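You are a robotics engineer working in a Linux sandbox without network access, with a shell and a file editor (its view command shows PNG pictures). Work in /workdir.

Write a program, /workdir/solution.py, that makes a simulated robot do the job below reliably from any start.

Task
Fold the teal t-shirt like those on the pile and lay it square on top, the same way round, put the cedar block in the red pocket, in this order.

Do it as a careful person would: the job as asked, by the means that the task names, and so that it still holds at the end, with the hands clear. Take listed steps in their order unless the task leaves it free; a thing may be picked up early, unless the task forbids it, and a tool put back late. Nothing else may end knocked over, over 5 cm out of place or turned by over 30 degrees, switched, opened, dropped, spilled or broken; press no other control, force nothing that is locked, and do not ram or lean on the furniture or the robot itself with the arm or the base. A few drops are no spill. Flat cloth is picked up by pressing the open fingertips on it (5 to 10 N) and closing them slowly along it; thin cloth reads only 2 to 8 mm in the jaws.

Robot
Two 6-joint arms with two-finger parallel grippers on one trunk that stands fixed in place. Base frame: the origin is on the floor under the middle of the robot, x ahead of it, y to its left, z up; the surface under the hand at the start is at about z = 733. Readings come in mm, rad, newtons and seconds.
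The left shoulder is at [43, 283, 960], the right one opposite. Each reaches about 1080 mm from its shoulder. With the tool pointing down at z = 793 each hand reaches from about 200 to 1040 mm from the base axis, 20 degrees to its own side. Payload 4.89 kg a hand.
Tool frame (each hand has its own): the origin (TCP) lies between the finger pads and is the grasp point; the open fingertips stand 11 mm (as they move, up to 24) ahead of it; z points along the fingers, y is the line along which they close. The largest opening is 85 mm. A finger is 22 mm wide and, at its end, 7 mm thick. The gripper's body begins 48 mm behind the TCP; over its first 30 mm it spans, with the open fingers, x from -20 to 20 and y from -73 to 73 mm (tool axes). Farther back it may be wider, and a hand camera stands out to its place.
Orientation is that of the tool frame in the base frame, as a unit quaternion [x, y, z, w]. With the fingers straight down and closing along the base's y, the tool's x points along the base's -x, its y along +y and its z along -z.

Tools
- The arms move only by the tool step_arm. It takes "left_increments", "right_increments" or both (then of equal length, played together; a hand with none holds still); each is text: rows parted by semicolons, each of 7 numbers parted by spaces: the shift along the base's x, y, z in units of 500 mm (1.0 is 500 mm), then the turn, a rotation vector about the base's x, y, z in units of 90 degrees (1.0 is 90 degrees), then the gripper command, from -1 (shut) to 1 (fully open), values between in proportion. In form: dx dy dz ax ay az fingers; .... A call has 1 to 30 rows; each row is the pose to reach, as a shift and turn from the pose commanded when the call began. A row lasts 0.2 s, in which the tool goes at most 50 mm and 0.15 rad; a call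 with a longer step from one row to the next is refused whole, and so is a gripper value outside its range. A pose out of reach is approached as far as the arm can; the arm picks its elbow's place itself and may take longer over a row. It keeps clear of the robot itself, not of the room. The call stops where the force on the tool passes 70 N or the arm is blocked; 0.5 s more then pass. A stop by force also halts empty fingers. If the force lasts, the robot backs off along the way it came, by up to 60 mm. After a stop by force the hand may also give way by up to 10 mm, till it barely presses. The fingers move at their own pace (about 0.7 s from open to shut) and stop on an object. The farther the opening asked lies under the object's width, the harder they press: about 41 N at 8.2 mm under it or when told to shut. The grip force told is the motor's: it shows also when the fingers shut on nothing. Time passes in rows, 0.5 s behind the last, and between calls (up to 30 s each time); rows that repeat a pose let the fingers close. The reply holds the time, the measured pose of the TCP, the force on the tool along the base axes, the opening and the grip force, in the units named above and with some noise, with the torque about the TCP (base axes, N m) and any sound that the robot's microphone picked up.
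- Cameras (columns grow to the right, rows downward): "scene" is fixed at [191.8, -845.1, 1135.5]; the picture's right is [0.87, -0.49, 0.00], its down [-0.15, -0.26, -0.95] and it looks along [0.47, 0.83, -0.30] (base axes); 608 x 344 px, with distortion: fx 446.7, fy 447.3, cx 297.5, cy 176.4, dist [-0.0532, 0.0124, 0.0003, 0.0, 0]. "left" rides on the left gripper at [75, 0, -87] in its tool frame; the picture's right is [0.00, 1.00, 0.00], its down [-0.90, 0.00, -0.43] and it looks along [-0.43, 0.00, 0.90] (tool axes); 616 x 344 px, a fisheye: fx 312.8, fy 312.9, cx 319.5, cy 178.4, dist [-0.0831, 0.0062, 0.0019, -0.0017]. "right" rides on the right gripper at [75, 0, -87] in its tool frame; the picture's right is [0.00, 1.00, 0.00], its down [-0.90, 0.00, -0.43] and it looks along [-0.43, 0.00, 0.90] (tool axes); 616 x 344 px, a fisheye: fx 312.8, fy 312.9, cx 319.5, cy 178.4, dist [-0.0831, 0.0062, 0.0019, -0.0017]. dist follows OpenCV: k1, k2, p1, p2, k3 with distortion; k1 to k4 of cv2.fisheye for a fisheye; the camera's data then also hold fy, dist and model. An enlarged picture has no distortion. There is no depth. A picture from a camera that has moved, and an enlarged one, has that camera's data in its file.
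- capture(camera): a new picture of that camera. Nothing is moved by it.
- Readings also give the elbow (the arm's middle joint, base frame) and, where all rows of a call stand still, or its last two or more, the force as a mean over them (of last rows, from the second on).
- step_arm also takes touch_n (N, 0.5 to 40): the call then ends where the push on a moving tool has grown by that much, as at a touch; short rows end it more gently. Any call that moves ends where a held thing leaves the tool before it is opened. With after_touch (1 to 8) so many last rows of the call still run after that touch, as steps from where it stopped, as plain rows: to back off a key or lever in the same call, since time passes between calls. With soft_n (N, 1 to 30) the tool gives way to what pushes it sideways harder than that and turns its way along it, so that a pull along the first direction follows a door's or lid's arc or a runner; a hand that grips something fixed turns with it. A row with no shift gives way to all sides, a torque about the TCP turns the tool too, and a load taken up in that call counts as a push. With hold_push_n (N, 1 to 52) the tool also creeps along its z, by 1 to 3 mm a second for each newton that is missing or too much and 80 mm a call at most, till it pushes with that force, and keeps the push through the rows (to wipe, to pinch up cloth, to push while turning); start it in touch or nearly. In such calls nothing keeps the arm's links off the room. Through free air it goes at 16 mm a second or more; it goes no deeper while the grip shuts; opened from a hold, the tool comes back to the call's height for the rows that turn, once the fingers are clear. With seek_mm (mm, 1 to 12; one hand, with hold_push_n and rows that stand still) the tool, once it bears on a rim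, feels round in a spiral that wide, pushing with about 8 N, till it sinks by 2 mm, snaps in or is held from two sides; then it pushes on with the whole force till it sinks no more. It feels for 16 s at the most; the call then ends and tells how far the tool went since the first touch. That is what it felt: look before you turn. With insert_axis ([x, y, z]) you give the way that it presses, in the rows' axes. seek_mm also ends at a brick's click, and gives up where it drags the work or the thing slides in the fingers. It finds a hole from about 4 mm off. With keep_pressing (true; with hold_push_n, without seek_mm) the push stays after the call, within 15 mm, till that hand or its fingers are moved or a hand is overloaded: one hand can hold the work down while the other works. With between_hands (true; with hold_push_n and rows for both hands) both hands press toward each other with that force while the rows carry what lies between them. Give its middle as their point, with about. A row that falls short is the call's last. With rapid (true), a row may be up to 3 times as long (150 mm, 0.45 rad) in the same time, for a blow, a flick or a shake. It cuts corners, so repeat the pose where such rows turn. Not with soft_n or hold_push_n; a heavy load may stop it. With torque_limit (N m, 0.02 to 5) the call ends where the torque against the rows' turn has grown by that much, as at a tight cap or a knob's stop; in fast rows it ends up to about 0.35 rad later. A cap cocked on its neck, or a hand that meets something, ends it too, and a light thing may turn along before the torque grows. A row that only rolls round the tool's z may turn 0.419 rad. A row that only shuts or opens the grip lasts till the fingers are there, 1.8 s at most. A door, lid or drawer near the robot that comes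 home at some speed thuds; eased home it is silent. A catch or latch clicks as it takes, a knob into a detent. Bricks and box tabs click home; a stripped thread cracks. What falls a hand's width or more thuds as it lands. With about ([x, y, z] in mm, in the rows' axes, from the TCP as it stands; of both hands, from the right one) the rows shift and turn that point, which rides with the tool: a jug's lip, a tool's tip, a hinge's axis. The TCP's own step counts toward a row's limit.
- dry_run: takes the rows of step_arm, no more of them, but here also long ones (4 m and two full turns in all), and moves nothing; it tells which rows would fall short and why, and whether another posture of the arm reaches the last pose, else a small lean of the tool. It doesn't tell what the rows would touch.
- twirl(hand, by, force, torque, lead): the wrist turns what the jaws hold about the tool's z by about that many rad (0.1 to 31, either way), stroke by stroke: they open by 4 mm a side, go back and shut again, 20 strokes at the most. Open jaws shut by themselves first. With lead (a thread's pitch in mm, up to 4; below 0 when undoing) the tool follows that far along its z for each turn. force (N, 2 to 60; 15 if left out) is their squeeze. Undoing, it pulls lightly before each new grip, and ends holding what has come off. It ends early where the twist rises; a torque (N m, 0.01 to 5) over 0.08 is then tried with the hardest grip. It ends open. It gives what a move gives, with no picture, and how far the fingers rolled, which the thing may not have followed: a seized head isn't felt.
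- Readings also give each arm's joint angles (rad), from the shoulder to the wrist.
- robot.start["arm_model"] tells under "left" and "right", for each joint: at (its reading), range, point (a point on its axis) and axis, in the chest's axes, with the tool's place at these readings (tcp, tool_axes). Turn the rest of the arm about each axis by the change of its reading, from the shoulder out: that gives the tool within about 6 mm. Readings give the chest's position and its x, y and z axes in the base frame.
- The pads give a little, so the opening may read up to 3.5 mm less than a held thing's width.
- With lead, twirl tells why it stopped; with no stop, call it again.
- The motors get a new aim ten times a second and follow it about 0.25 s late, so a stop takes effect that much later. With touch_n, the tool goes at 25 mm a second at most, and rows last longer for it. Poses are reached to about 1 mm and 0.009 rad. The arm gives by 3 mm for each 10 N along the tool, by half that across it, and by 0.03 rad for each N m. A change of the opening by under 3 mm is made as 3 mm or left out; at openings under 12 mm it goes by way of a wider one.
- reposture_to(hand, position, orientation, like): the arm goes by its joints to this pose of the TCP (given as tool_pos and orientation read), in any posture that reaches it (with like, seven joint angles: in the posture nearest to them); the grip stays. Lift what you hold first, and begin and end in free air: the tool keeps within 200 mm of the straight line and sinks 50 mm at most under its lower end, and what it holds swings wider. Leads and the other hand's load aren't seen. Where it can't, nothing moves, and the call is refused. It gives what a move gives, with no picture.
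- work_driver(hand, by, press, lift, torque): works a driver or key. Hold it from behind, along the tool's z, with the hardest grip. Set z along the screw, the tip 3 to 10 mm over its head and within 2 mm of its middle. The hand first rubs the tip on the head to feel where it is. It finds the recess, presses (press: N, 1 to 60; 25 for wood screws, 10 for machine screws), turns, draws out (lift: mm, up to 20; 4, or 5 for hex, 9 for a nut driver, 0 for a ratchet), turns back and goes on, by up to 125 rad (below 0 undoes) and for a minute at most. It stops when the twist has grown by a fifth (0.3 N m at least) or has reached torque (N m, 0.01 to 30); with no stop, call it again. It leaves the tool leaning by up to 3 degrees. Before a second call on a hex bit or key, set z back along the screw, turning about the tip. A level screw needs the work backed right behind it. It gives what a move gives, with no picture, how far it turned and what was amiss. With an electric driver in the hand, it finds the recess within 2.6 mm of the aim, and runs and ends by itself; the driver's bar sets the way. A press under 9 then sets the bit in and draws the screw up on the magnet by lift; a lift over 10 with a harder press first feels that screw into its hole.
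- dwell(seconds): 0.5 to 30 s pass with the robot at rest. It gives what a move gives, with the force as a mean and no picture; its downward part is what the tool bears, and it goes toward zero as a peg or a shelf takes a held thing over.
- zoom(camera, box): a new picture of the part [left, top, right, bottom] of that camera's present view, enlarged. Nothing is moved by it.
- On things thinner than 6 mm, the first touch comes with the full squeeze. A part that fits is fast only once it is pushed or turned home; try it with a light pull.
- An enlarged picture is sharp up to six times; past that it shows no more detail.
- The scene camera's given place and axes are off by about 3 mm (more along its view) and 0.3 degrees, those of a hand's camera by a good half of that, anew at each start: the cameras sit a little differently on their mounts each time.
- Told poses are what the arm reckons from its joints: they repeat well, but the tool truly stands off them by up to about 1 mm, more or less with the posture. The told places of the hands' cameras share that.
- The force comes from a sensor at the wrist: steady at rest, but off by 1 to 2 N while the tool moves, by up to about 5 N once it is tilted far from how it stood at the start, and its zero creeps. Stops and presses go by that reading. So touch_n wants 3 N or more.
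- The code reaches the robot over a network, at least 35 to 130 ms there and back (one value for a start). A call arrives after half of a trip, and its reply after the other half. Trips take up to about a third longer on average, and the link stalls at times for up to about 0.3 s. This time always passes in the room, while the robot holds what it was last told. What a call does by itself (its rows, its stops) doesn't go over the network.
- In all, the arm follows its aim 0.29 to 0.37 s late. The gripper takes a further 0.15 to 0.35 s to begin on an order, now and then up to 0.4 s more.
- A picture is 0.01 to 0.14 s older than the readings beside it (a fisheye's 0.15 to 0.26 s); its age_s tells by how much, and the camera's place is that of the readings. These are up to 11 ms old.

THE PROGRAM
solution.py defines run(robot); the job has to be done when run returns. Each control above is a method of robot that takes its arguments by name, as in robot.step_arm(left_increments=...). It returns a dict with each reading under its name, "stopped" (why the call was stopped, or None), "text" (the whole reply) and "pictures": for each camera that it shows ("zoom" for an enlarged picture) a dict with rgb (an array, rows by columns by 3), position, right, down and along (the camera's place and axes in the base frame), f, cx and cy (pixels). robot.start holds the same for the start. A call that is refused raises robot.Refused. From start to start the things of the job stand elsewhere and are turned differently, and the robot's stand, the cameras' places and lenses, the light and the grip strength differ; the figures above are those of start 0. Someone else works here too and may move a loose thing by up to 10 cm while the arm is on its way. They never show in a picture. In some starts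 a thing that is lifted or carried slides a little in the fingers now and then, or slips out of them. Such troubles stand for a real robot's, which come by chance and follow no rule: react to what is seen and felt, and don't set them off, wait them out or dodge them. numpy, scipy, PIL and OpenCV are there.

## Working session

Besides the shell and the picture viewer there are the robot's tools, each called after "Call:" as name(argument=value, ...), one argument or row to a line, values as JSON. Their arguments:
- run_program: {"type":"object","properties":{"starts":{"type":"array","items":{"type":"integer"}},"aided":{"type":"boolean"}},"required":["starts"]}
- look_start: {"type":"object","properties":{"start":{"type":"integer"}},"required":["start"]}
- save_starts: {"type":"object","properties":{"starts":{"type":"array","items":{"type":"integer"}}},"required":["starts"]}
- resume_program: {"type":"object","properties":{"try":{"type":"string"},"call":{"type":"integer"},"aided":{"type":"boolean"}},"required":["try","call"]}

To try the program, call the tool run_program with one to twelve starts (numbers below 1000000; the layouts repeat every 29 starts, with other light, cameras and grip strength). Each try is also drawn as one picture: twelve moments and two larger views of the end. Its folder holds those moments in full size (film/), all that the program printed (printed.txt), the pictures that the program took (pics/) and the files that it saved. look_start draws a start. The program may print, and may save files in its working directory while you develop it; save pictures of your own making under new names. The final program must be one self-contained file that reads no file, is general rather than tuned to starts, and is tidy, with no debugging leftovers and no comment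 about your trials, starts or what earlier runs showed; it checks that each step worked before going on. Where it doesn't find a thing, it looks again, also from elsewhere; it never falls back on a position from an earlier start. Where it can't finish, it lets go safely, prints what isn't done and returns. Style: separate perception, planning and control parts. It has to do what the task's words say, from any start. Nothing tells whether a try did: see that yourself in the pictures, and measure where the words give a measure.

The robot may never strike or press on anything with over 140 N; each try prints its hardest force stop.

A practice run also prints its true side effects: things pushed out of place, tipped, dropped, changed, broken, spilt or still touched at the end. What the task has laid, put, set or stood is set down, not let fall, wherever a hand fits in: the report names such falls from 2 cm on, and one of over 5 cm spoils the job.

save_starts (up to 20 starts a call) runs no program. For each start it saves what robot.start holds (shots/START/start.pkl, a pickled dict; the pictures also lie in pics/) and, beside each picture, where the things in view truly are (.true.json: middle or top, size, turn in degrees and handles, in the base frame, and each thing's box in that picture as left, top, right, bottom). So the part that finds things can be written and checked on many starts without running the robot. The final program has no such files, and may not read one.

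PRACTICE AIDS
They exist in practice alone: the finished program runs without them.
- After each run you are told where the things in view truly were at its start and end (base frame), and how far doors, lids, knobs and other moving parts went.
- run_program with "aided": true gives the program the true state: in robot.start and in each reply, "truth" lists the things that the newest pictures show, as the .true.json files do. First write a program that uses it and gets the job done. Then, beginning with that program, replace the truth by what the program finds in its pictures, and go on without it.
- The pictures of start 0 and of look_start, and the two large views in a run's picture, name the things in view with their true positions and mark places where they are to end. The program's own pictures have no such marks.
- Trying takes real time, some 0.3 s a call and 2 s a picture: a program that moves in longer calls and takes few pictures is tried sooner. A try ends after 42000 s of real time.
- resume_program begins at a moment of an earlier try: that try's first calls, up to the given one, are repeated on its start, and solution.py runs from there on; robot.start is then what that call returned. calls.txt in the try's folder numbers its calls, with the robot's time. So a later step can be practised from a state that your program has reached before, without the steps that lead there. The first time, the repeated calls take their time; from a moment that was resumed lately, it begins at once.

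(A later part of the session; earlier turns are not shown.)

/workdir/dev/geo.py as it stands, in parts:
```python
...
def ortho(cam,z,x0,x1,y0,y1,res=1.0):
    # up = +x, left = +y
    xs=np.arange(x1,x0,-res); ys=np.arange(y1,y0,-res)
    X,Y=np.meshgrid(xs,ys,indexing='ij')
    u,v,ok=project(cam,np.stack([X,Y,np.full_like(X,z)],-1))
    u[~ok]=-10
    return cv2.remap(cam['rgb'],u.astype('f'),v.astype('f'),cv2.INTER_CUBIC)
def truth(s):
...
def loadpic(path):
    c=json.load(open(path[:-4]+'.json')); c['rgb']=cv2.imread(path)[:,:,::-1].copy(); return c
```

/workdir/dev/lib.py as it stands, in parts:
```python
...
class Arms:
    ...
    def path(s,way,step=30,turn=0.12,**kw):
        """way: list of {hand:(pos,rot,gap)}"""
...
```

Call:
run_program(
  starts=[0,2,6,8,10,16,18,21,24,25],
  aided=true,
)

```text
start 0: the program ran to its end; ended at 65 s after 42 calls; force stops 0; side effects: none; picture: runs/012_start0/film.png
truly, at the start (base frame, mm): teal t-shirt middle [723.0, -76.0, 735.0], its own corners (two of the hem, then the upper outer ends) [[936.0, -265.0, 734.0], [920.0, 31.0, 734.0], [638.0, 187.0, 735.0], [582.0, -314.0, 735.0]], the middle of its top edge [521.0, -54.0, 734.0], 100% lying open; cedar block middle [792.0, -404.0, 747.0], turned 161.0 degrees; red pocket top [553.0, 334.0, 738.0], turned -95.0 degrees; folded teal t-shirt middle [728.0, 354.0, 766.0]; folded teal t-shirt middle [723.0, 360.0, 746.0]; keeping tray middle [690.0, 362.0, 741.0], turned -95.0 degrees; shallow basket middle [552.0, -463.0, 758.0], turned -97.0 degrees; sleeved postcard middle [927.0, 265.0, 733.0], turned -96.0 degrees; numbering press knob middle [773.0, -522.0, 808.0], turned to -0.0 degrees (shut 0.0, open 18.0); numbering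 press middle [777.0, -523.0, 776.0], turned -97.0 degrees; lot ticket middle [947.0, 433.0, 733.0], turned 81.0 degrees; desk right top drawer middle [600.0, -334.0, 580.0], slid to 0.0 (shut 0.0, open 360.0)
truly, at the end (base frame, mm): teal t-shirt middle [723.0, -76.0, 735.0], its own corners (two of the hem, then the upper outer ends) [[936.0, -265.0, 734.0], [920.0, 31.0, 734.0], [638.0, 187.0, 735.0], [582.0, -314.0, 735.0]], the middle of its top edge [521.0, -54.0, 734.0], 100% lying open; cedar block middle [792.0, -404.0, 747.0], turned 161.0 degrees; red pocket top [553.0, 334.0, 738.0], turned -95.0 degrees; keeping tray middle [690.0, 362.0, 741.0], turned -95.0 degrees; folded teal t-shirt middle [728.0, 354.0, 766.0]; folded teal t-shirt middle [723.0, 360.0, 746.0]; desk right top drawer middle [600.0, -334.0, 580.0], slid to 0.0 (shut 0.0, open 360.0); library seal press lever middle [893.0, 621.0, 865.0], turned to -0.0 degrees (shut 0.0, open 26.0); sleeved postcard middle [927.0, 265.0, 733.0], turned -96.0 degrees
truly, parts that move: numbering press knob turns from 0 (shut) to 18 (open) degrees: -0 at the start, -0 to -0 on the way, -0 at the end; desk right top drawer slides from 0 (shut) to 360 (open) mm: 0 at the start, 0 to 0 on the way, 0 at the end; postage printer print key slides from 0 (shut) to 3 (open) mm: -0 at the start, -0 to -0 on the way, -0 at the end; postal scale tare key slides from 0 (shut) to 3 (open) mm: -0 at the start, -0 to -0 on the way, -0 at the end; library seal press lever turns from 0 (shut) to 26 (open) degrees: -0 at the start, -0 to -0 on the way, -0 at the end

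start 2: the program ran to its end; ended at 19 s after 17 calls; force stops 0; side effects: none; picture: runs/012_start2/film.png
truly, at the start (base frame, mm): teal t-shirt middle [741.0, -44.0, 742.0], its own corners (two of the hem, then the upper outer ends) [[942.0, -243.0, 741.0], [993.0, 87.0, 741.0], [653.0, 210.0, 741.0], [584.0, -263.0, 741.0]], the middle of its top edge [552.0, -35.0, 741.0], 100% lying open; cedar block middle [784.0, -365.0, 753.0], turned 159.0 degrees; red pocket top [578.0, 369.0, 744.0], turned -97.0 degrees; shallow basket middle [578.0, -428.0, 764.0], turned -96.0 degrees; numbering press knob middle [800.0, -486.0, 814.0], turned to -0.0 degrees (shut 0.0, open 18.0); numbering press middle [803.0, -486.0, 782.0], turned -96.0 degrees; folded teal t-shirt middle [754.0, 384.0, 773.0]; keeping tray middle [716.0, 393.0, 747.0], turned -97.0 degrees; folded teal t-shirt middle [749.0, 391.0, 753.0]; desk right top drawer middle [625.0, -299.0, 586.0], slid to 0.0 (shut 0.0, open 360.0)
truly, at the end (base frame, mm): teal t-shirt middle [741.0, -44.0, 742.0], its own corners (two of the hem, then the upper outer ends) [[942.0, -243.0, 741.0], [993.0, 87.0, 741.0], [653.0, 210.0, 741.0], [584.0, -263.0, 741.0]], the middle of its top edge [552.0, -35.0, 741.0], 100% lying open; cedar block middle [784.0, -365.0, 753.0], turned 159.0 degrees; red pocket top [578.0, 369.0, 744.0], turned -97.0 degrees; shallow basket middle [578.0, -428.0, 764.0], turned -96.0 degrees; desk right top drawer middle [625.0, -299.0, 586.0], slid to 0.0 (shut 0.0, open 360.0); keeping tray middle [716.0, 393.0, 747.0], turned -97.0 degrees; folded teal t-shirt middle [754.0, 384.0, 773.0]; folded teal t-shirt middle [749.0, 391.0, 753.0]; numbering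 press knob middle [800.0, -486.0, 814.0], turned to -0.0 degrees (shut 0.0, open 18.0); numbering press middle [803.0, -486.0, 782.0], turned -96.0 degrees
truly, parts that move: numbering press knob turns from 0 (shut) to 18 (open) degrees: -0 at the start, -0 to -0 on the way, -0 at the end; desk right top drawer slides from 0 (shut) to 360 (open) mm: 0 at the start, 0 to 0 on the way, 0 at the end; postage printer print key slides from 0 (shut) to 3 (open) mm: -0 at the start, -0 to -0 on the way, -0 at the end; postal scale tare key slides from 0 (shut) to 3 (open) mm: -0 at the start, -0 to -0 on the way, -0 at the end; library seal press lever turns from 0 (shut) to 26 (open) degrees: -0 at the start, -0 to -0 on the way, -0 at the end

start 6: the program ran to its end; ended at 17 s after 17 calls; force stops 0; side effects: none; picture: runs/012_start6/film.png
truly, at the start (base frame, mm): teal t-shirt middle [711.0, 52.0, 733.0], its own corners (two of the hem, then the upper outer ends) [[513.0, 67.0, 750.0], [513.0, -153.0, 732.0], [870.0, -173.0, 733.0], [772.0, 322.0, 733.0]], the middle of its top edge [908.0, 92.0, 732.0], 100% lying open; cedar block middle [798.0, -257.0, 744.0], turned 179.0 degrees; red pocket top [452.0, 399.0, 735.0], turned -84.0 degrees; folded teal t-shirt middle [620.0, 452.0, 764.0]; keeping tray middle [581.0, 452.0, 738.0], turned -84.0 degrees; shallow basket middle [626.0, -364.0, 755.0], turned -83.0 degrees; folded teal t-shirt middle [614.0, 457.0, 744.0]; numbering press knob middle [855.0, -369.0, 806.0], turned to -0.0 degrees (shut 0.0, open 18.0); numbering press middle [858.0, -369.0, 773.0], turned -83.0 degrees; desk right top drawer middle [589.0, -234.0, 577.0], slid to 52.7 (shut 0.0, open 360.0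); postal scale tare key middle [981.0, 11.0, 752.0], slid to -0.0 (shut 0.0, open 3.0); sleeved postcard middle [814.0, 432.0, 731.0], turned -82.0 degrees
truly, at the end (base frame, mm): teal t-shirt middle [711.0, 52.0, 733.0], its own corners (two of the hem, then the upper outer ends) [[513.0, 67.0, 750.0], [513.0, -153.0, 732.0], [870.0, -173.0, 733.0], [772.0, 322.0, 733.0]], the middle of its top edge [908.0, 92.0, 732.0], 100% lying open; cedar block middle [798.0, -257.0, 744.0], turned 179.0 degrees; red pocket top [452.0, 399.0, 735.0], turned -84.0 degrees; shallow basket middle [626.0, -364.0, 755.0], turned -83.0 degrees; desk right top drawer middle [589.0, -234.0, 577.0], slid to 52.7 (shut 0.0, open 360.0); keeping tray middle [581.0, 452.0, 738.0], turned -84.0 degrees; folded teal t-shirt middle [620.0, 452.0, 764.0]; folded teal t-shirt middle [614.0, 457.0, 744.0]; craft stamp block middle [481.0, -287.0, 523.0], turned -91.0 degrees; numbering press knob middle [855.0, -369.0, 806.0], turned to -0.0 degrees (shut 0.0, open 18.0); craft stamp block middle [491.0, -362.0, 523.0], turned -75.0 degrees; numbering press middle [858.0, -369.0, 773.0], turned -83.0 degrees; sleeved postcard middle [814.0, 432.0, 731.0], turned -82.0 degrees
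truly, parts that move: numbering press knob turns from 0 (shut) to 18 (open) degrees: -0 at the start, -0 to -0 on the way, -0 at the end; desk right top drawer slides from 0 (shut) to 360 (open) mm: 52.7 at the start, 52.7 to 52.7 on the way, 52.7 at the end; postal scale tare key slides from 0 (shut) to 3 (open) mm: -0 at the start, -0 to -0 on the way, -0 at the end; postage printer print key slides from 0 (shut) to 3 (open) mm: -0 at the start, -0 to -0 on the way, -0 at the end; library seal press lever turns from 0 (shut) to 26 (open) degrees: -0 at the start, -0 to -0 on the way, -0 at the end; library seal press seal die slides from 0 (shut) to 16 (open) mm: -0 at the start, -0 to -0 on the way, -0 at the end

start 8: the program ran to its end; ended at 18 s after 17 calls; force stops 0; side effects: none; picture: runs/012_start8/film.png
truly, at the start (base frame, mm): teal t-shirt middle [712.0, 48.0, 735.0], its own corners (two of the hem, then the upper outer ends) [[476.0, 195.0, 733.0], [494.0, -138.0, 733.0], [865.0, -141.0, 733.0], [821.0, 292.0, 734.0]], the middle of its top edge [898.0, 57.0, 755.0], 95% lying open; cedar block middle [754.0, -291.0, 745.0], turned -172.0 degrees; red pocket top [515.0, 431.0, 736.0], turned -93.0 degrees; folded teal t-shirt middle [690.0, 458.0, 765.0]; folded teal t-shirt middle [684.0, 464.0, 745.0]; keeping tray middle [651.0, 465.0, 739.0], turned -93.0 degrees; sleeved postcard middle [889.0, 386.0, 732.0], turned -93.0 degrees; shallow basket middle [548.0, -358.0, 756.0], turned -94.0 degrees; lot ticket middle [902.0, 556.0, 732.0], turned -96.0 degrees; library seal press lever middle [839.0, 741.0, 864.0], turned to -0.0 degrees (shut 0.0, open 26.0); numbering press knob middle [772.0, -407.0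, 806.0], turned to -0.0 degrees (shut 0.0, open 18.0); library seal press seal die middle [866.0, 739.0, 790.0], slid to -0.0 (shut 0.0, open 16.0); library seal press middle [866.0, 739.0, 781.0], turned -94.0 degrees
truly, at the end (base frame, mm): teal t-shirt middle [712.0, 48.0, 735.0], its own corners (two of the hem, then the upper outer ends) [[476.0, 195.0, 733.0], [494.0, -138.0, 733.0], [865.0, -141.0, 733.0], [821.0, 292.0, 734.0]], the middle of its top edge [898.0, 57.0, 755.0], 95% lying open; cedar block middle [754.0, -291.0, 745.0], turned -172.0 degrees; red pocket top [515.0, 431.0, 736.0], turned -93.0 degrees; shallow basket middle [548.0, -358.0, 756.0], turned -94.0 degrees; desk right top drawer middle [590.0, -227.0, 578.0], slid to 0.0 (shut 0.0, open 360.0); numbering press knob middle [772.0, -407.0, 806.0], turned to -0.0 degrees (shut 0.0, open 18.0); numbering press middle [776.0, -407.0, 774.0], turned -94.0 degrees; keeping tray middle [651.0, 465.0, 739.0], turned -93.0 degrees; folded teal t-shirt middle [690.0, 458.0, 765.0]; folded teal t-shirt middle [684.0, 464.0, 745.0]
truly, parts that move: library seal press lever turns from 0 (shut) to 26 (open) degrees: -0 at the start, -0 to -0 on the way, -0 at the end; numbering press knob turns from 0 (shut) to 18 (open) degrees: -0 at the start, -0 to -0 on the way, -0 at the end; library seal press seal die slides from 0 (shut) to 16 (open) mm: -0 at the start, -0 to -0 on the way, -0 at the end; postage printer print key slides from 0 (shut) to 3 (open) mm: -0 at the start, -0 to -0 on the way, -0 at the end; postal scale tare key slides from 0 (shut) to 3 (open) mm: -0 at the start, -0 to -0 on the way, -0 at the end; desk right top drawer slides from 0 (shut) to 360 (open) mm: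 0 at the start, 0 to 0 on the way, 0 at the end

start 10: the program ran to its end; ended at 20 s after 17 calls; force stops 0; side effects: none; picture: runs/012_start10/film.png
truly, at the start (base frame, mm): teal t-shirt middle [816.0, 201.0, 739.0], its own corners (two of the hem, then the upper outer ends) [[552.0, 310.0, 738.0], [628.0, -14.0, 739.0], [985.0, -19.0, 740.0], [870.0, 473.0, 740.0]], the middle of its top edge [1013.0, 247.0, 738.0], 100% lying open; cedar block middle [884.0, -111.0, 751.0], turned -174.0 degrees; red pocket top [574.0, 548.0, 742.0], turned -85.0 degrees; shallow basket middle [719.0, -215.0, 762.0], turned -85.0 degrees; folded teal t-shirt middle [743.0, 599.0, 770.0]; keeping tray middle [704.0, 600.0, 745.0], turned -85.0 degrees; folded teal t-shirt middle [736.0, 604.0, 750.0]; numbering press knob middle [947.0, -227.0, 812.0], turned to -0.0 degrees (shut 0.0, open 18.0); desk right top drawer middle [739.0, -79.0, 583.0], slid to 0.0 (shut 0.0, open 360.0); numbering press middle [951.0, -227.0, 780.0], turned -85.0 degrees
truly, at the end (base frame, mm): teal t-shirt middle [816.0, 201.0, 739.0], its own corners (two of the hem, then the upper outer ends) [[552.0, 310.0, 738.0], [628.0, -14.0, 739.0], [985.0, -19.0, 740.0], [870.0, 473.0, 740.0]], the middle of its top edge [1013.0, 247.0, 738.0], 100% lying open; cedar block middle [884.0, -111.0, 751.0], turned -174.0 degrees; red pocket top [574.0, 548.0, 742.0], turned -85.0 degrees; shallow basket middle [719.0, -215.0, 762.0], turned -85.0 degrees; desk right top drawer middle [739.0, -79.0, 583.0], slid to 0.0 (shut 0.0, open 360.0); numbering press knob middle [947.0, -227.0, 812.0], turned to -0.0 degrees (shut 0.0, open 18.0)
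truly, parts that move: numbering press knob turns from 0 (shut) to 18 (open) degrees: -0 at the start, -0 to -0 on the way, -0 at the end; desk right top drawer slides from 0 (shut) to 360 (open) mm: 0 at the start, 0 to 0 on the way, 0 at the end; library seal press lever turns from 0 (shut) to 26 (open) degrees: -0 at the start, -0 to -0 on the way, -0 at the end; postage printer print key slides from 0 (shut) to 3 (open) mm: -0 at the start, -0 to -0 on the way, -0 at the end; postal scale tare key slides from 0 (shut) to 3 (open) mm: -0 at the start, -0 to -0 on the way, -0 at the end; library seal press seal die slides from 0 (shut) to 16 (open) mm: -0 at the start, -0 to -0 on the way, -0 at the end

start 16: the program ran to its end; ended at 21 s after 17 calls; force stops 0; side effects: none; picture: runs/012_start16/film.png
truly, at the start (base frame, mm): teal t-shirt middle [853.0, 19.0, 727.0], its own corners (two of the hem, then the upper outer ends) [[1078.0, -159.0, 726.0], [1086.0, 174.0, 726.0], [740.0, 264.0, 726.0], [767.0, -61.0, 746.0]], the middle of its top edge [651.0, 14.0, 726.0], 98% lying open; cedar block middle [928.0, -311.0, 738.0], turned 175.0 degrees; red pocket top [647.0, 391.0, 729.0], turned -89.0 degrees; keeping tray middle [780.0, 433.0, 732.0], turned -89.0 degrees; folded teal t-shirt middle [819.0, 430.0, 758.0]; folded teal t-shirt middle [813.0, 435.0, 738.0]
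truly, at the end (base frame, mm): teal t-shirt middle [853.0, 19.0, 727.0], its own corners (two of the hem, then the upper outer ends) [[1078.0, -159.0, 726.0], [1086.0, 174.0, 726.0], [740.0, 264.0, 726.0], [767.0, -61.0, 746.0]], the middle of its top edge [651.0, 14.0, 726.0], 98% lying open; cedar block middle [928.0, -311.0, 738.0], turned 175.0 degrees; red pocket top [647.0, 391.0, 729.0], turned -89.0 degrees; shallow basket middle [724.0, -392.0, 749.0], turned -91.0 degrees; desk right top drawer middle [704.0, -258.0, 571.0], slid to 59.6 (shut 0.0, open 360.0); supply box middle [594.0, -210.0, 522.0], turned -97.0 degrees; craft stamp block middle [590.0, -297.0, 517.0], turned -98.0 degrees; craft stamp block middle [590.0, -373.0, 517.0], turned -82.0 degrees; supply box middle [599.0, -110.0, 522.0], turned -97.0 degrees; craft stamp block middle [662.0, -169.0, 517.0], turned -85.0 degrees; keeping tray middle [780.0, 433.0, 732.0], turned -89.0 degrees; craft stamp block middle [668.0, -98.0, 517.0], turned -94.0 degrees; folded teal t-shirt middle [819.0, 430.0, 758.0]; folded teal t-shirt middle [813.0, 435.0, 738.0]
truly, parts that move: numbering press knob turns from 0 (shut) to 18 (open) degrees: -0 at the start, -0 to -0 on the way, -0 at the end; postage printer print key slides from 0 (shut) to 3 (open) mm: -0 at the start, -0 to -0 on the way, -0 at the end; library seal press lever turns from 0 (shut) to 26 (open) degrees: -0 at the start, -0 to -0 on the way, -0 at the end; postal scale tare key slides from 0 (shut) to 3 (open) mm: -0 at the start, -0 to -0 on the way, -0 at the end; desk right top drawer slides from 0 (shut) to 360 (open) mm: 59.6 at the start, 59.6 to 59.6 on the way, 59.6 at the end

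start 18: the program ran to its end; ended at 20 s after 17 calls; force stops 0; side effects: none; picture: runs/012_start18/film.png
truly, at the start (base frame, mm): teal t-shirt middle [842.0, 108.0, 742.0], its own corners (two of the hem, then the upper outer ends) [[1076.0, -56.0, 741.0], [1072.0, 277.0, 742.0], [724.0, 359.0, 743.0], [731.0, -146.0, 743.0]], the middle of its top edge [640.0, 105.0, 741.0], 100% lying open; cedar block middle [898.0, -214.0, 753.0], turned 166.0 degrees; red pocket top [634.0, 479.0, 744.0], turned -88.0 degrees; shallow basket middle [724.0, -298.0, 764.0], turned -90.0 degrees; keeping tray middle [766.0, 523.0, 747.0], turned -88.0 degrees; folded teal t-shirt middle [806.0, 520.0, 773.0]; folded teal t-shirt middle [799.0, 526.0, 753.0]
truly, at the end (base frame, mm): teal t-shirt middle [842.0, 108.0, 742.0], its own corners (two of the hem, then the upper outer ends) [[1076.0, -56.0, 741.0], [1072.0, 277.0, 742.0], [724.0, 359.0, 743.0], [731.0, -146.0, 743.0]], the middle of its top edge [640.0, 105.0, 741.0], 100% lying open; cedar block middle [898.0, -214.0, 753.0], turned 166.0 degrees; red pocket top [634.0, 479.0, 744.0], turned -88.0 degrees; shallow basket middle [724.0, -298.0, 764.0], turned -90.0 degrees; desk right top drawer middle [693.0, -164.0, 586.0], slid to 61.8 (shut 0.0, open 360.0); craft stamp block middle [581.0, -280.0, 532.0], turned -82.0 degrees; craft stamp block middle [580.0, -204.0, 532.0], turned -98.0 degrees; supply box middle [583.0, -117.0, 538.0], turned -96.0 degrees; supply box middle [587.0, -17.0, 538.0], turned -96.0 degrees; numbering press knob middle [951.0, -328.0, 815.0], turned to -0.0 degrees (shut 0.0, open 18.0)
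truly, parts that move: numbering press knob turns from 0 (shut) to 18 (open) degrees: -0 at the start, -0 to -0 on the way, -0 at the end; library seal press lever turns from 0 (shut) to 26 (open) degrees: -0 at the start, -0 to -0 on the way, -0 at the end; postage printer print key slides from 0 (shut) to 3 (open) mm: -0 at the start, -0 to -0 on the way, -0 at the end; desk right top drawer slides from 0 (shut) to 360 (open) mm: 61.8 at the start, 61.8 to 61.8 on the way, 61.8 at the end; postal scale tare key slides from 0 (shut) to 3 (open) mm: -0 at the start, -0 to -0 on the way, -0 at the end; library seal press seal die slides from 0 (shut) to 16 (open) mm: -0 at the start, -0 to -0 on the way, -0 at the end

start 21: the program ran to its end; ended at 19 s after 17 calls; force stops 0; side effects: none; picture: runs/012_start21/film.png
truly, at the start (base frame, mm): teal t-shirt middle [661.0, 125.0, 737.0], its own corners (two of the hem, then the upper outer ends) [[415.0, 269.0, 736.0], [446.0, -63.0, 737.0], [779.0, -100.0, 748.0], [752.0, 386.0, 737.0]], the middle of its top edge [862.0, 142.0, 736.0], 100% lying open; cedar block middle [762.0, -183.0, 749.0], turned 146.0 degrees; red pocket top [414.0, 483.0, 740.0], turned -88.0 degrees; folded teal t-shirt middle [586.0, 525.0, 768.0]; keeping tray middle [547.0, 528.0, 743.0], turned -88.0 degrees; folded teal t-shirt middle [580.0, 530.0, 748.0]; shallow basket middle [550.0, -287.0, 760.0], turned -87.0 degrees; numbering press knob middle [778.0, -307.0, 810.0], turned to -0.0 degrees (shut 0.0, open 18.0)
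truly, at the end (base frame, mm): teal t-shirt middle [661.0, 125.0, 737.0], its own corners (two of the hem, then the upper outer ends) [[415.0, 269.0, 736.0], [446.0, -63.0, 737.0], [779.0, -100.0, 748.0], [752.0, 386.0, 737.0]], the middle of its top edge [862.0, 142.0, 736.0], 100% lying open; cedar block middle [762.0, -183.0, 749.0], turned 146.0 degrees; red pocket top [414.0, 483.0, 740.0], turned -88.0 degrees; shallow basket middle [550.0, -287.0, 760.0], turned -87.0 degrees; numbering press knob middle [778.0, -307.0, 810.0], turned to -0.0 degrees (shut 0.0, open 18.0); numbering press middle [782.0, -306.0, 778.0], turned -87.0 degrees; desk right top drawer middle [575.0, -152.0, 582.0], slid to 0.0 (shut 0.0, open 360.0); folded teal t-shirt middle [586.0, 525.0, 768.0]; keeping tray middle [547.0, 528.0, 743.0], turned -88.0 degrees; folded teal t-shirt middle [580.0, 530.0, 748.0]; postal scale tare key middle [929.0, 64.0, 757.0], slid to -0.0 (shut 0.0, open 3.0)
truly, parts that move: numbering press knob turns from 0 (shut) to 18 (open) degrees: -0 at the start, -0 to -0 on the way, -0 at the end; postage printer print key slides from 0 (shut) to 3 (open) mm: -0 at the start, -0 to -0 on the way, -0 at the end; postal scale tare key slides from 0 (shut) to 3 (open) mm: -0 at the start, -0 to -0 on the way, -0 at the end; library seal press lever turns from 0 (shut) to 26 (open) degrees: -0 at the start, -0 to -0 on the way, -0 at the end; desk right top drawer slides from 0 (shut) to 360 (open) mm: 0 at the start, 0 to 0 on the way, 0 at the end

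start 24: the program ran to its end; ended at 17 s after 17 calls; force stops 0; side effects: none; picture: runs/012_start24/film.png
truly, at the start (base frame, mm): teal t-shirt middle [643.0, 189.0, 724.0], its own corners (two of the hem, then the upper outer ends) [[886.0, 38.0, 722.0], [860.0, 370.0, 723.0], [505.0, 424.0, 723.0], [543.0, 60.0, 738.0]], the middle of its top edge [446.0, 165.0, 722.0], 100% lying open; cedar block middle [779.0, -120.0, 735.0], turned 172.0 degrees; red pocket top [390.0, 540.0, 726.0], turned -82.0 degrees; shallow basket middle [571.0, -230.0, 746.0], turned -83.0 degrees; folded teal t-shirt middle [556.0, 600.0, 754.0]; numbering press knob middle [800.0, -234.0, 796.0], turned to -0.0 degrees (shut 0.0, open 18.0); keeping tray middle [517.0, 599.0, 729.0], turned -82.0 degrees; folded teal t-shirt middle [549.0, 604.0, 734.0]; numbering press middle [804.0, -234.0, 764.0], turned -83.0 degrees
truly, at the end (base frame, mm): teal t-shirt middle [643.0, 189.0, 724.0], its own corners (two of the hem, then the upper outer ends) [[886.0, 38.0, 722.0], [860.0, 370.0, 723.0], [505.0, 424.0, 723.0], [543.0, 60.0, 738.0]], the middle of its top edge [446.0, 165.0, 722.0], 100% lying open; cedar block middle [779.0, -120.0, 735.0], turned 172.0 degrees; red pocket top [390.0, 540.0, 726.0], turned -82.0 degrees; shallow basket middle [571.0, -230.0, 746.0], turned -83.0 degrees; numbering press knob middle [800.0, -234.0, 796.0], turned to -0.0 degrees (shut 0.0, open 18.0); numbering press middle [804.0, -234.0, 764.0], turned -83.0 degrees; desk right top drawer middle [587.0, -93.0, 568.0], slid to 0.0 (shut 0.0, open 360.0); postal scale tare key middle [927.0, 146.0, 743.0], slid to -0.0 (shut 0.0, open 3.0)
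truly, parts that move: numbering press knob turns from 0 (shut) to 18 (open) degrees: -0 at the start, -0 to -0 on the way, -0 at the end; postal scale tare key slides from 0 (shut) to 3 (open) mm: -0 at the start, -0 to -0 on the way, -0 at the end; postage printer print key slides from 0 (shut) to 3 (open) mm: -0 at the start, -0 to -0 on the way, -0 at the end; library seal press lever turns from 0 (shut) to 26 (open) degrees: -0 at the start, -0 to -0 on the way, -0 at the end; desk right top drawer slides from 0 (shut) to 360 (open) mm: 0 at the start, 0 to 0 on the way, 0 at the end

start 25: the program ran to its end; ended at 20 s after 17 calls; force stops 0; side effects: none; picture: runs/012_start25/film.png
truly, at the start (base frame, mm): teal t-shirt middle [793.0, 223.0, 723.0], its own corners (two of the hem, then the upper outer ends) [[534.0, 337.0, 723.0], [603.0, 12.0, 723.0], [962.0, 4.0, 724.0], [859.0, 471.0, 732.0]], the middle of its top edge [987.0, 270.0, 723.0], 100% lying open; cedar block middle [894.0, -86.0, 735.0], turned -154.0 degrees; red pocket top [536.0, 553.0, 726.0], turned -82.0 degrees; keeping tray middle [663.0, 612.0, 729.0], turned -82.0 degrees; folded teal t-shirt middle [702.0, 613.0, 755.0]; folded teal t-shirt middle [695.0, 618.0, 735.0]
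truly, at the end (base frame, mm): teal t-shirt middle [793.0, 223.0, 723.0], its own corners (two of the hem, then the upper outer ends) [[534.0, 337.0, 723.0], [603.0, 12.0, 723.0], [962.0, 4.0, 724.0], [859.0, 471.0, 732.0]], the middle of its top edge [987.0, 270.0, 723.0], 100% lying open; cedar block middle [894.0, -86.0, 735.0], turned -154.0 degrees; red pocket top [536.0, 553.0, 726.0], turned -82.0 degrees; shallow basket middle [704.0, -196.0, 746.0], turned -84.0 degrees; desk right top drawer middle [722.0, -59.0, 568.0], slid to 0.0 (shut 0.0, open 360.0); numbering press knob middle [933.0, -204.0, 796.0], turned to -0.0 degrees (shut 0.0, open 18.0); numbering press middle [937.0, -203.0, 764.0], turned -84.0 degrees
truly, parts that move: numbering press knob turns from 0 (shut) to 18 (open) degrees: -0 at the start, -0 to -0 on the way, -0 at the end; postage printer print key slides from 0 (shut) to 3 (open) mm: -0 at the start, -0 to -0 on the way, -0 at the end; postal scale tare key slides from 0 (shut) to 3 (open) mm: -0 at the start, -0 to -0 on the way, -0 at the end; library seal press lever turns from 0 (shut) to 26 (open) degrees: -0 at the start, -0 to -0 on the way, -0 at the end; desk right top drawer slides from 0 (shut) to 360 (open) mm: 0 at the start, 0 to 0 on the way, 0 at the end
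```

```bash
cd /workdir && cut -c1-260 runs/012_start0/log.txt; grep -h STOP runs/012_*/log.txt | cut -c1-200; ls runs/012_start2/pics; python3 - <<'E'
import sys,glob; sys.path.insert(0,'dev')
from lib import *
o=[]
for s in (0,6,8,10,16,18,24,25):
    fs=[f for f in sorted(glob.glob(f'runs/012_start{s}/pics/*.png')) if '/000_' not in f][:4]
    ims=[ortho(loadpic(f),735,300,1200,-600,800,3) for f in fs]
    o.append(np.hstack([ims[1],ims[2]]))
cv2.imwrite('dev/v.jpg',np.vstack([np.hstack(o[i:i+2]) for i in range(0,8,2)])[:,:,::-1])
E
```

```text
-90 -50 400 every row is in reach
-90 -50 140 every row is in reach
-90 60 400 every row is in reach
-90 60 140 every row is in reach
-90 180 400 every row is in reach
-90 180 140 every row is in reach
90 -50 400 every row is in reach
90 -50 140 every row is in reach
90 60 400 every row is in reach
90 60 140 every row is in reach
90 180 400 every row is in reach
90 180 140 every row is in reach
000_left.json
000_left.png
000_right.json
000_right.png
000_scene.json
000_scene.png
002_left.json
002_left.png
003_right.json
003_right.png
006_left.json
006_left.png
007_right.json
007_right.png
009_left.json
009_left.png
010_right.json
010_right.png
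012_left.json
012_left.png
014_right.json
014_right.png
```

View /workdir/dev/v.jpg

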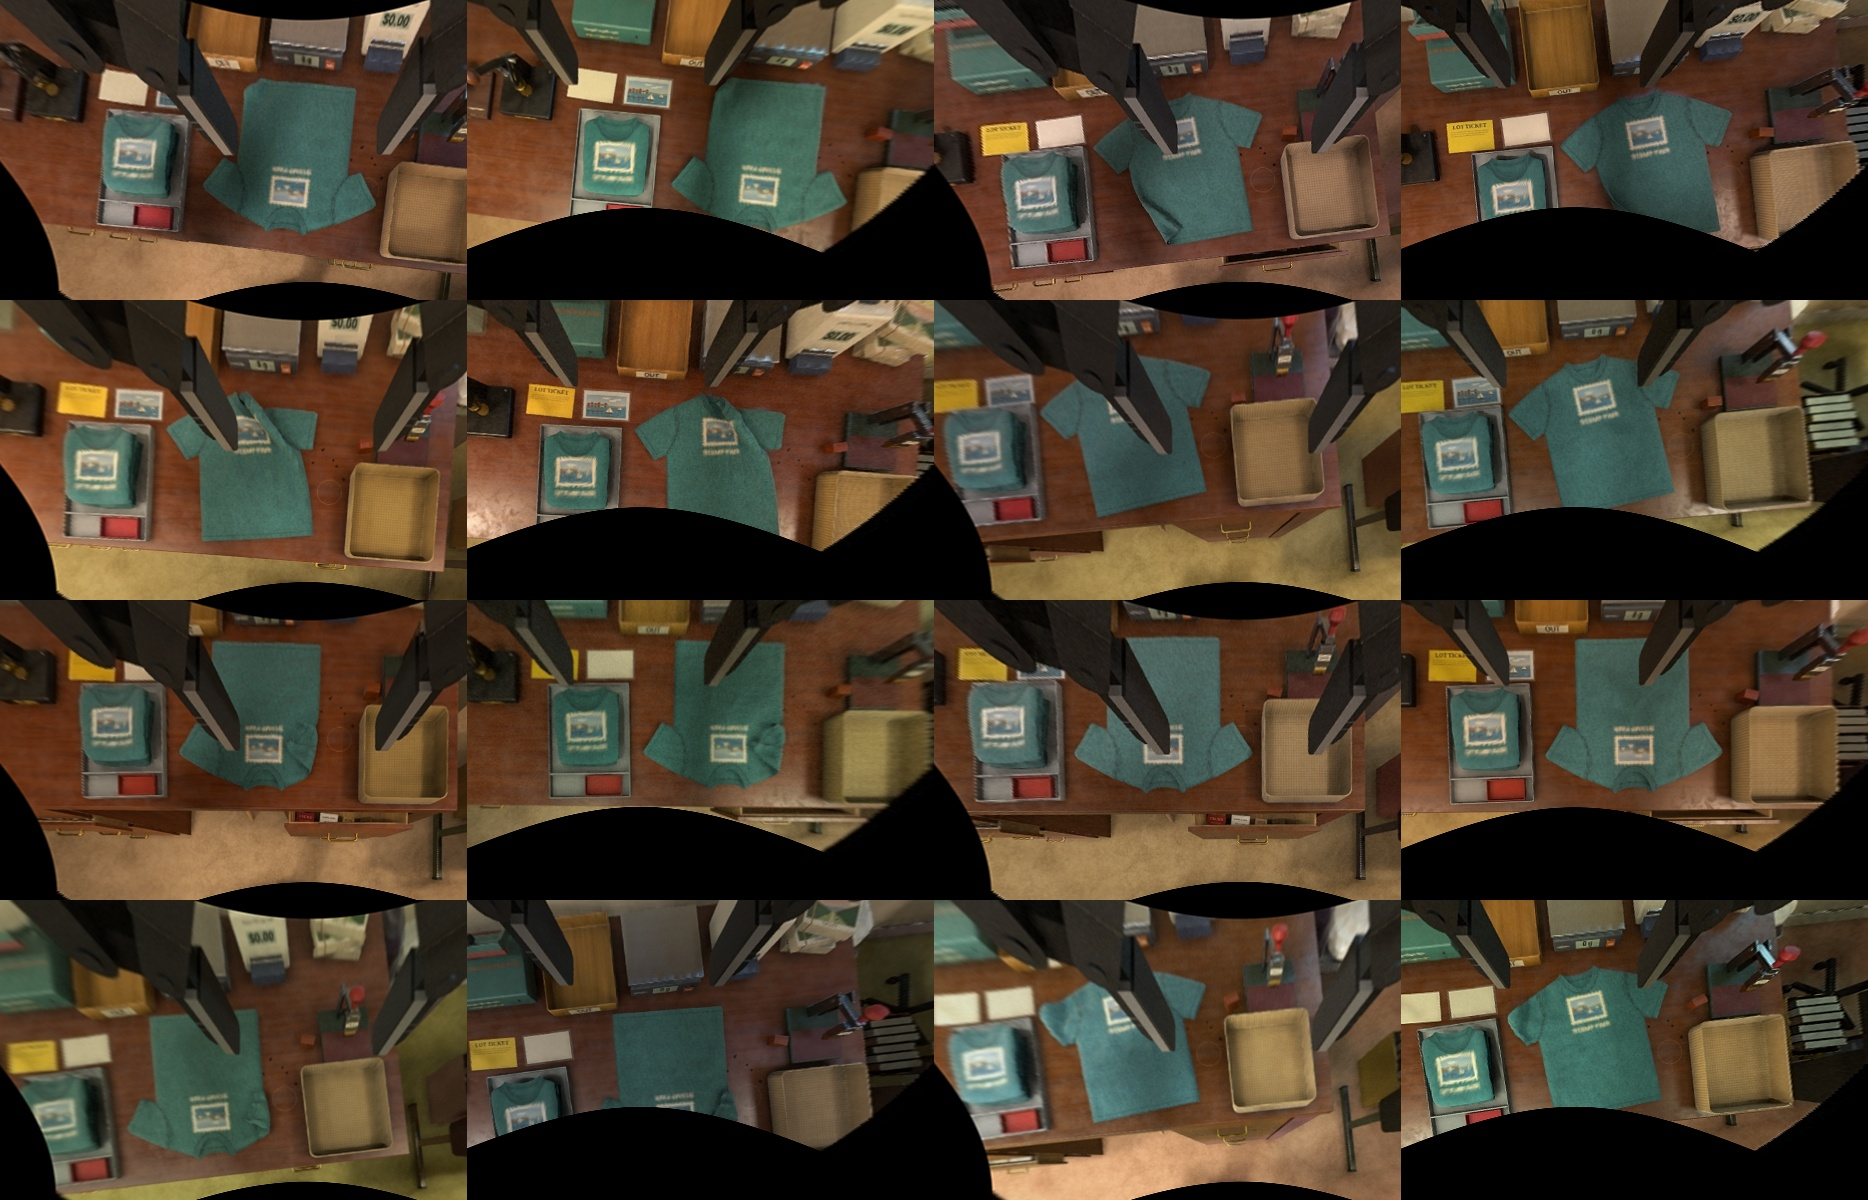

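```bash
cd /workdir
python3 - <<'E'
import sys,glob; sys.path.insert(0,'dev')
from lib import *
o=[]
for s in (0,2,6,8,10,16,18,21,24,25):
    fs=[f for f in sorted(glob.glob(f'runs/012_start{s}/pics/*right.png')) if '/000_' not in f]
    b=truth(s)['cedar block']['centre']
    o.append(np.vstack([ortho(loadpic(f),b[2]+14,b[0]-90,b[0]+90,b[1]-90,b[1]+90,1) for f in fs]))
cv2.imwrite('dev/v.jpg',np.hstack(o)[:,:,::-1],[1,92])
print(sorted({(tuple(truth(s)['cedar block']['size']),truth(s)['cedar block']['tilt']) for s in range(29) if 'cedar block' in truth(s)}), truth(3)['red pocket'])
E
```

```text
[((26.0, 40.0, 28.0), 0)] {'name': 'red pocket', 'top': [637.0, 373.0, 736.0], 'size': [104.0, 56.0], 'yaw': -92.0}
```

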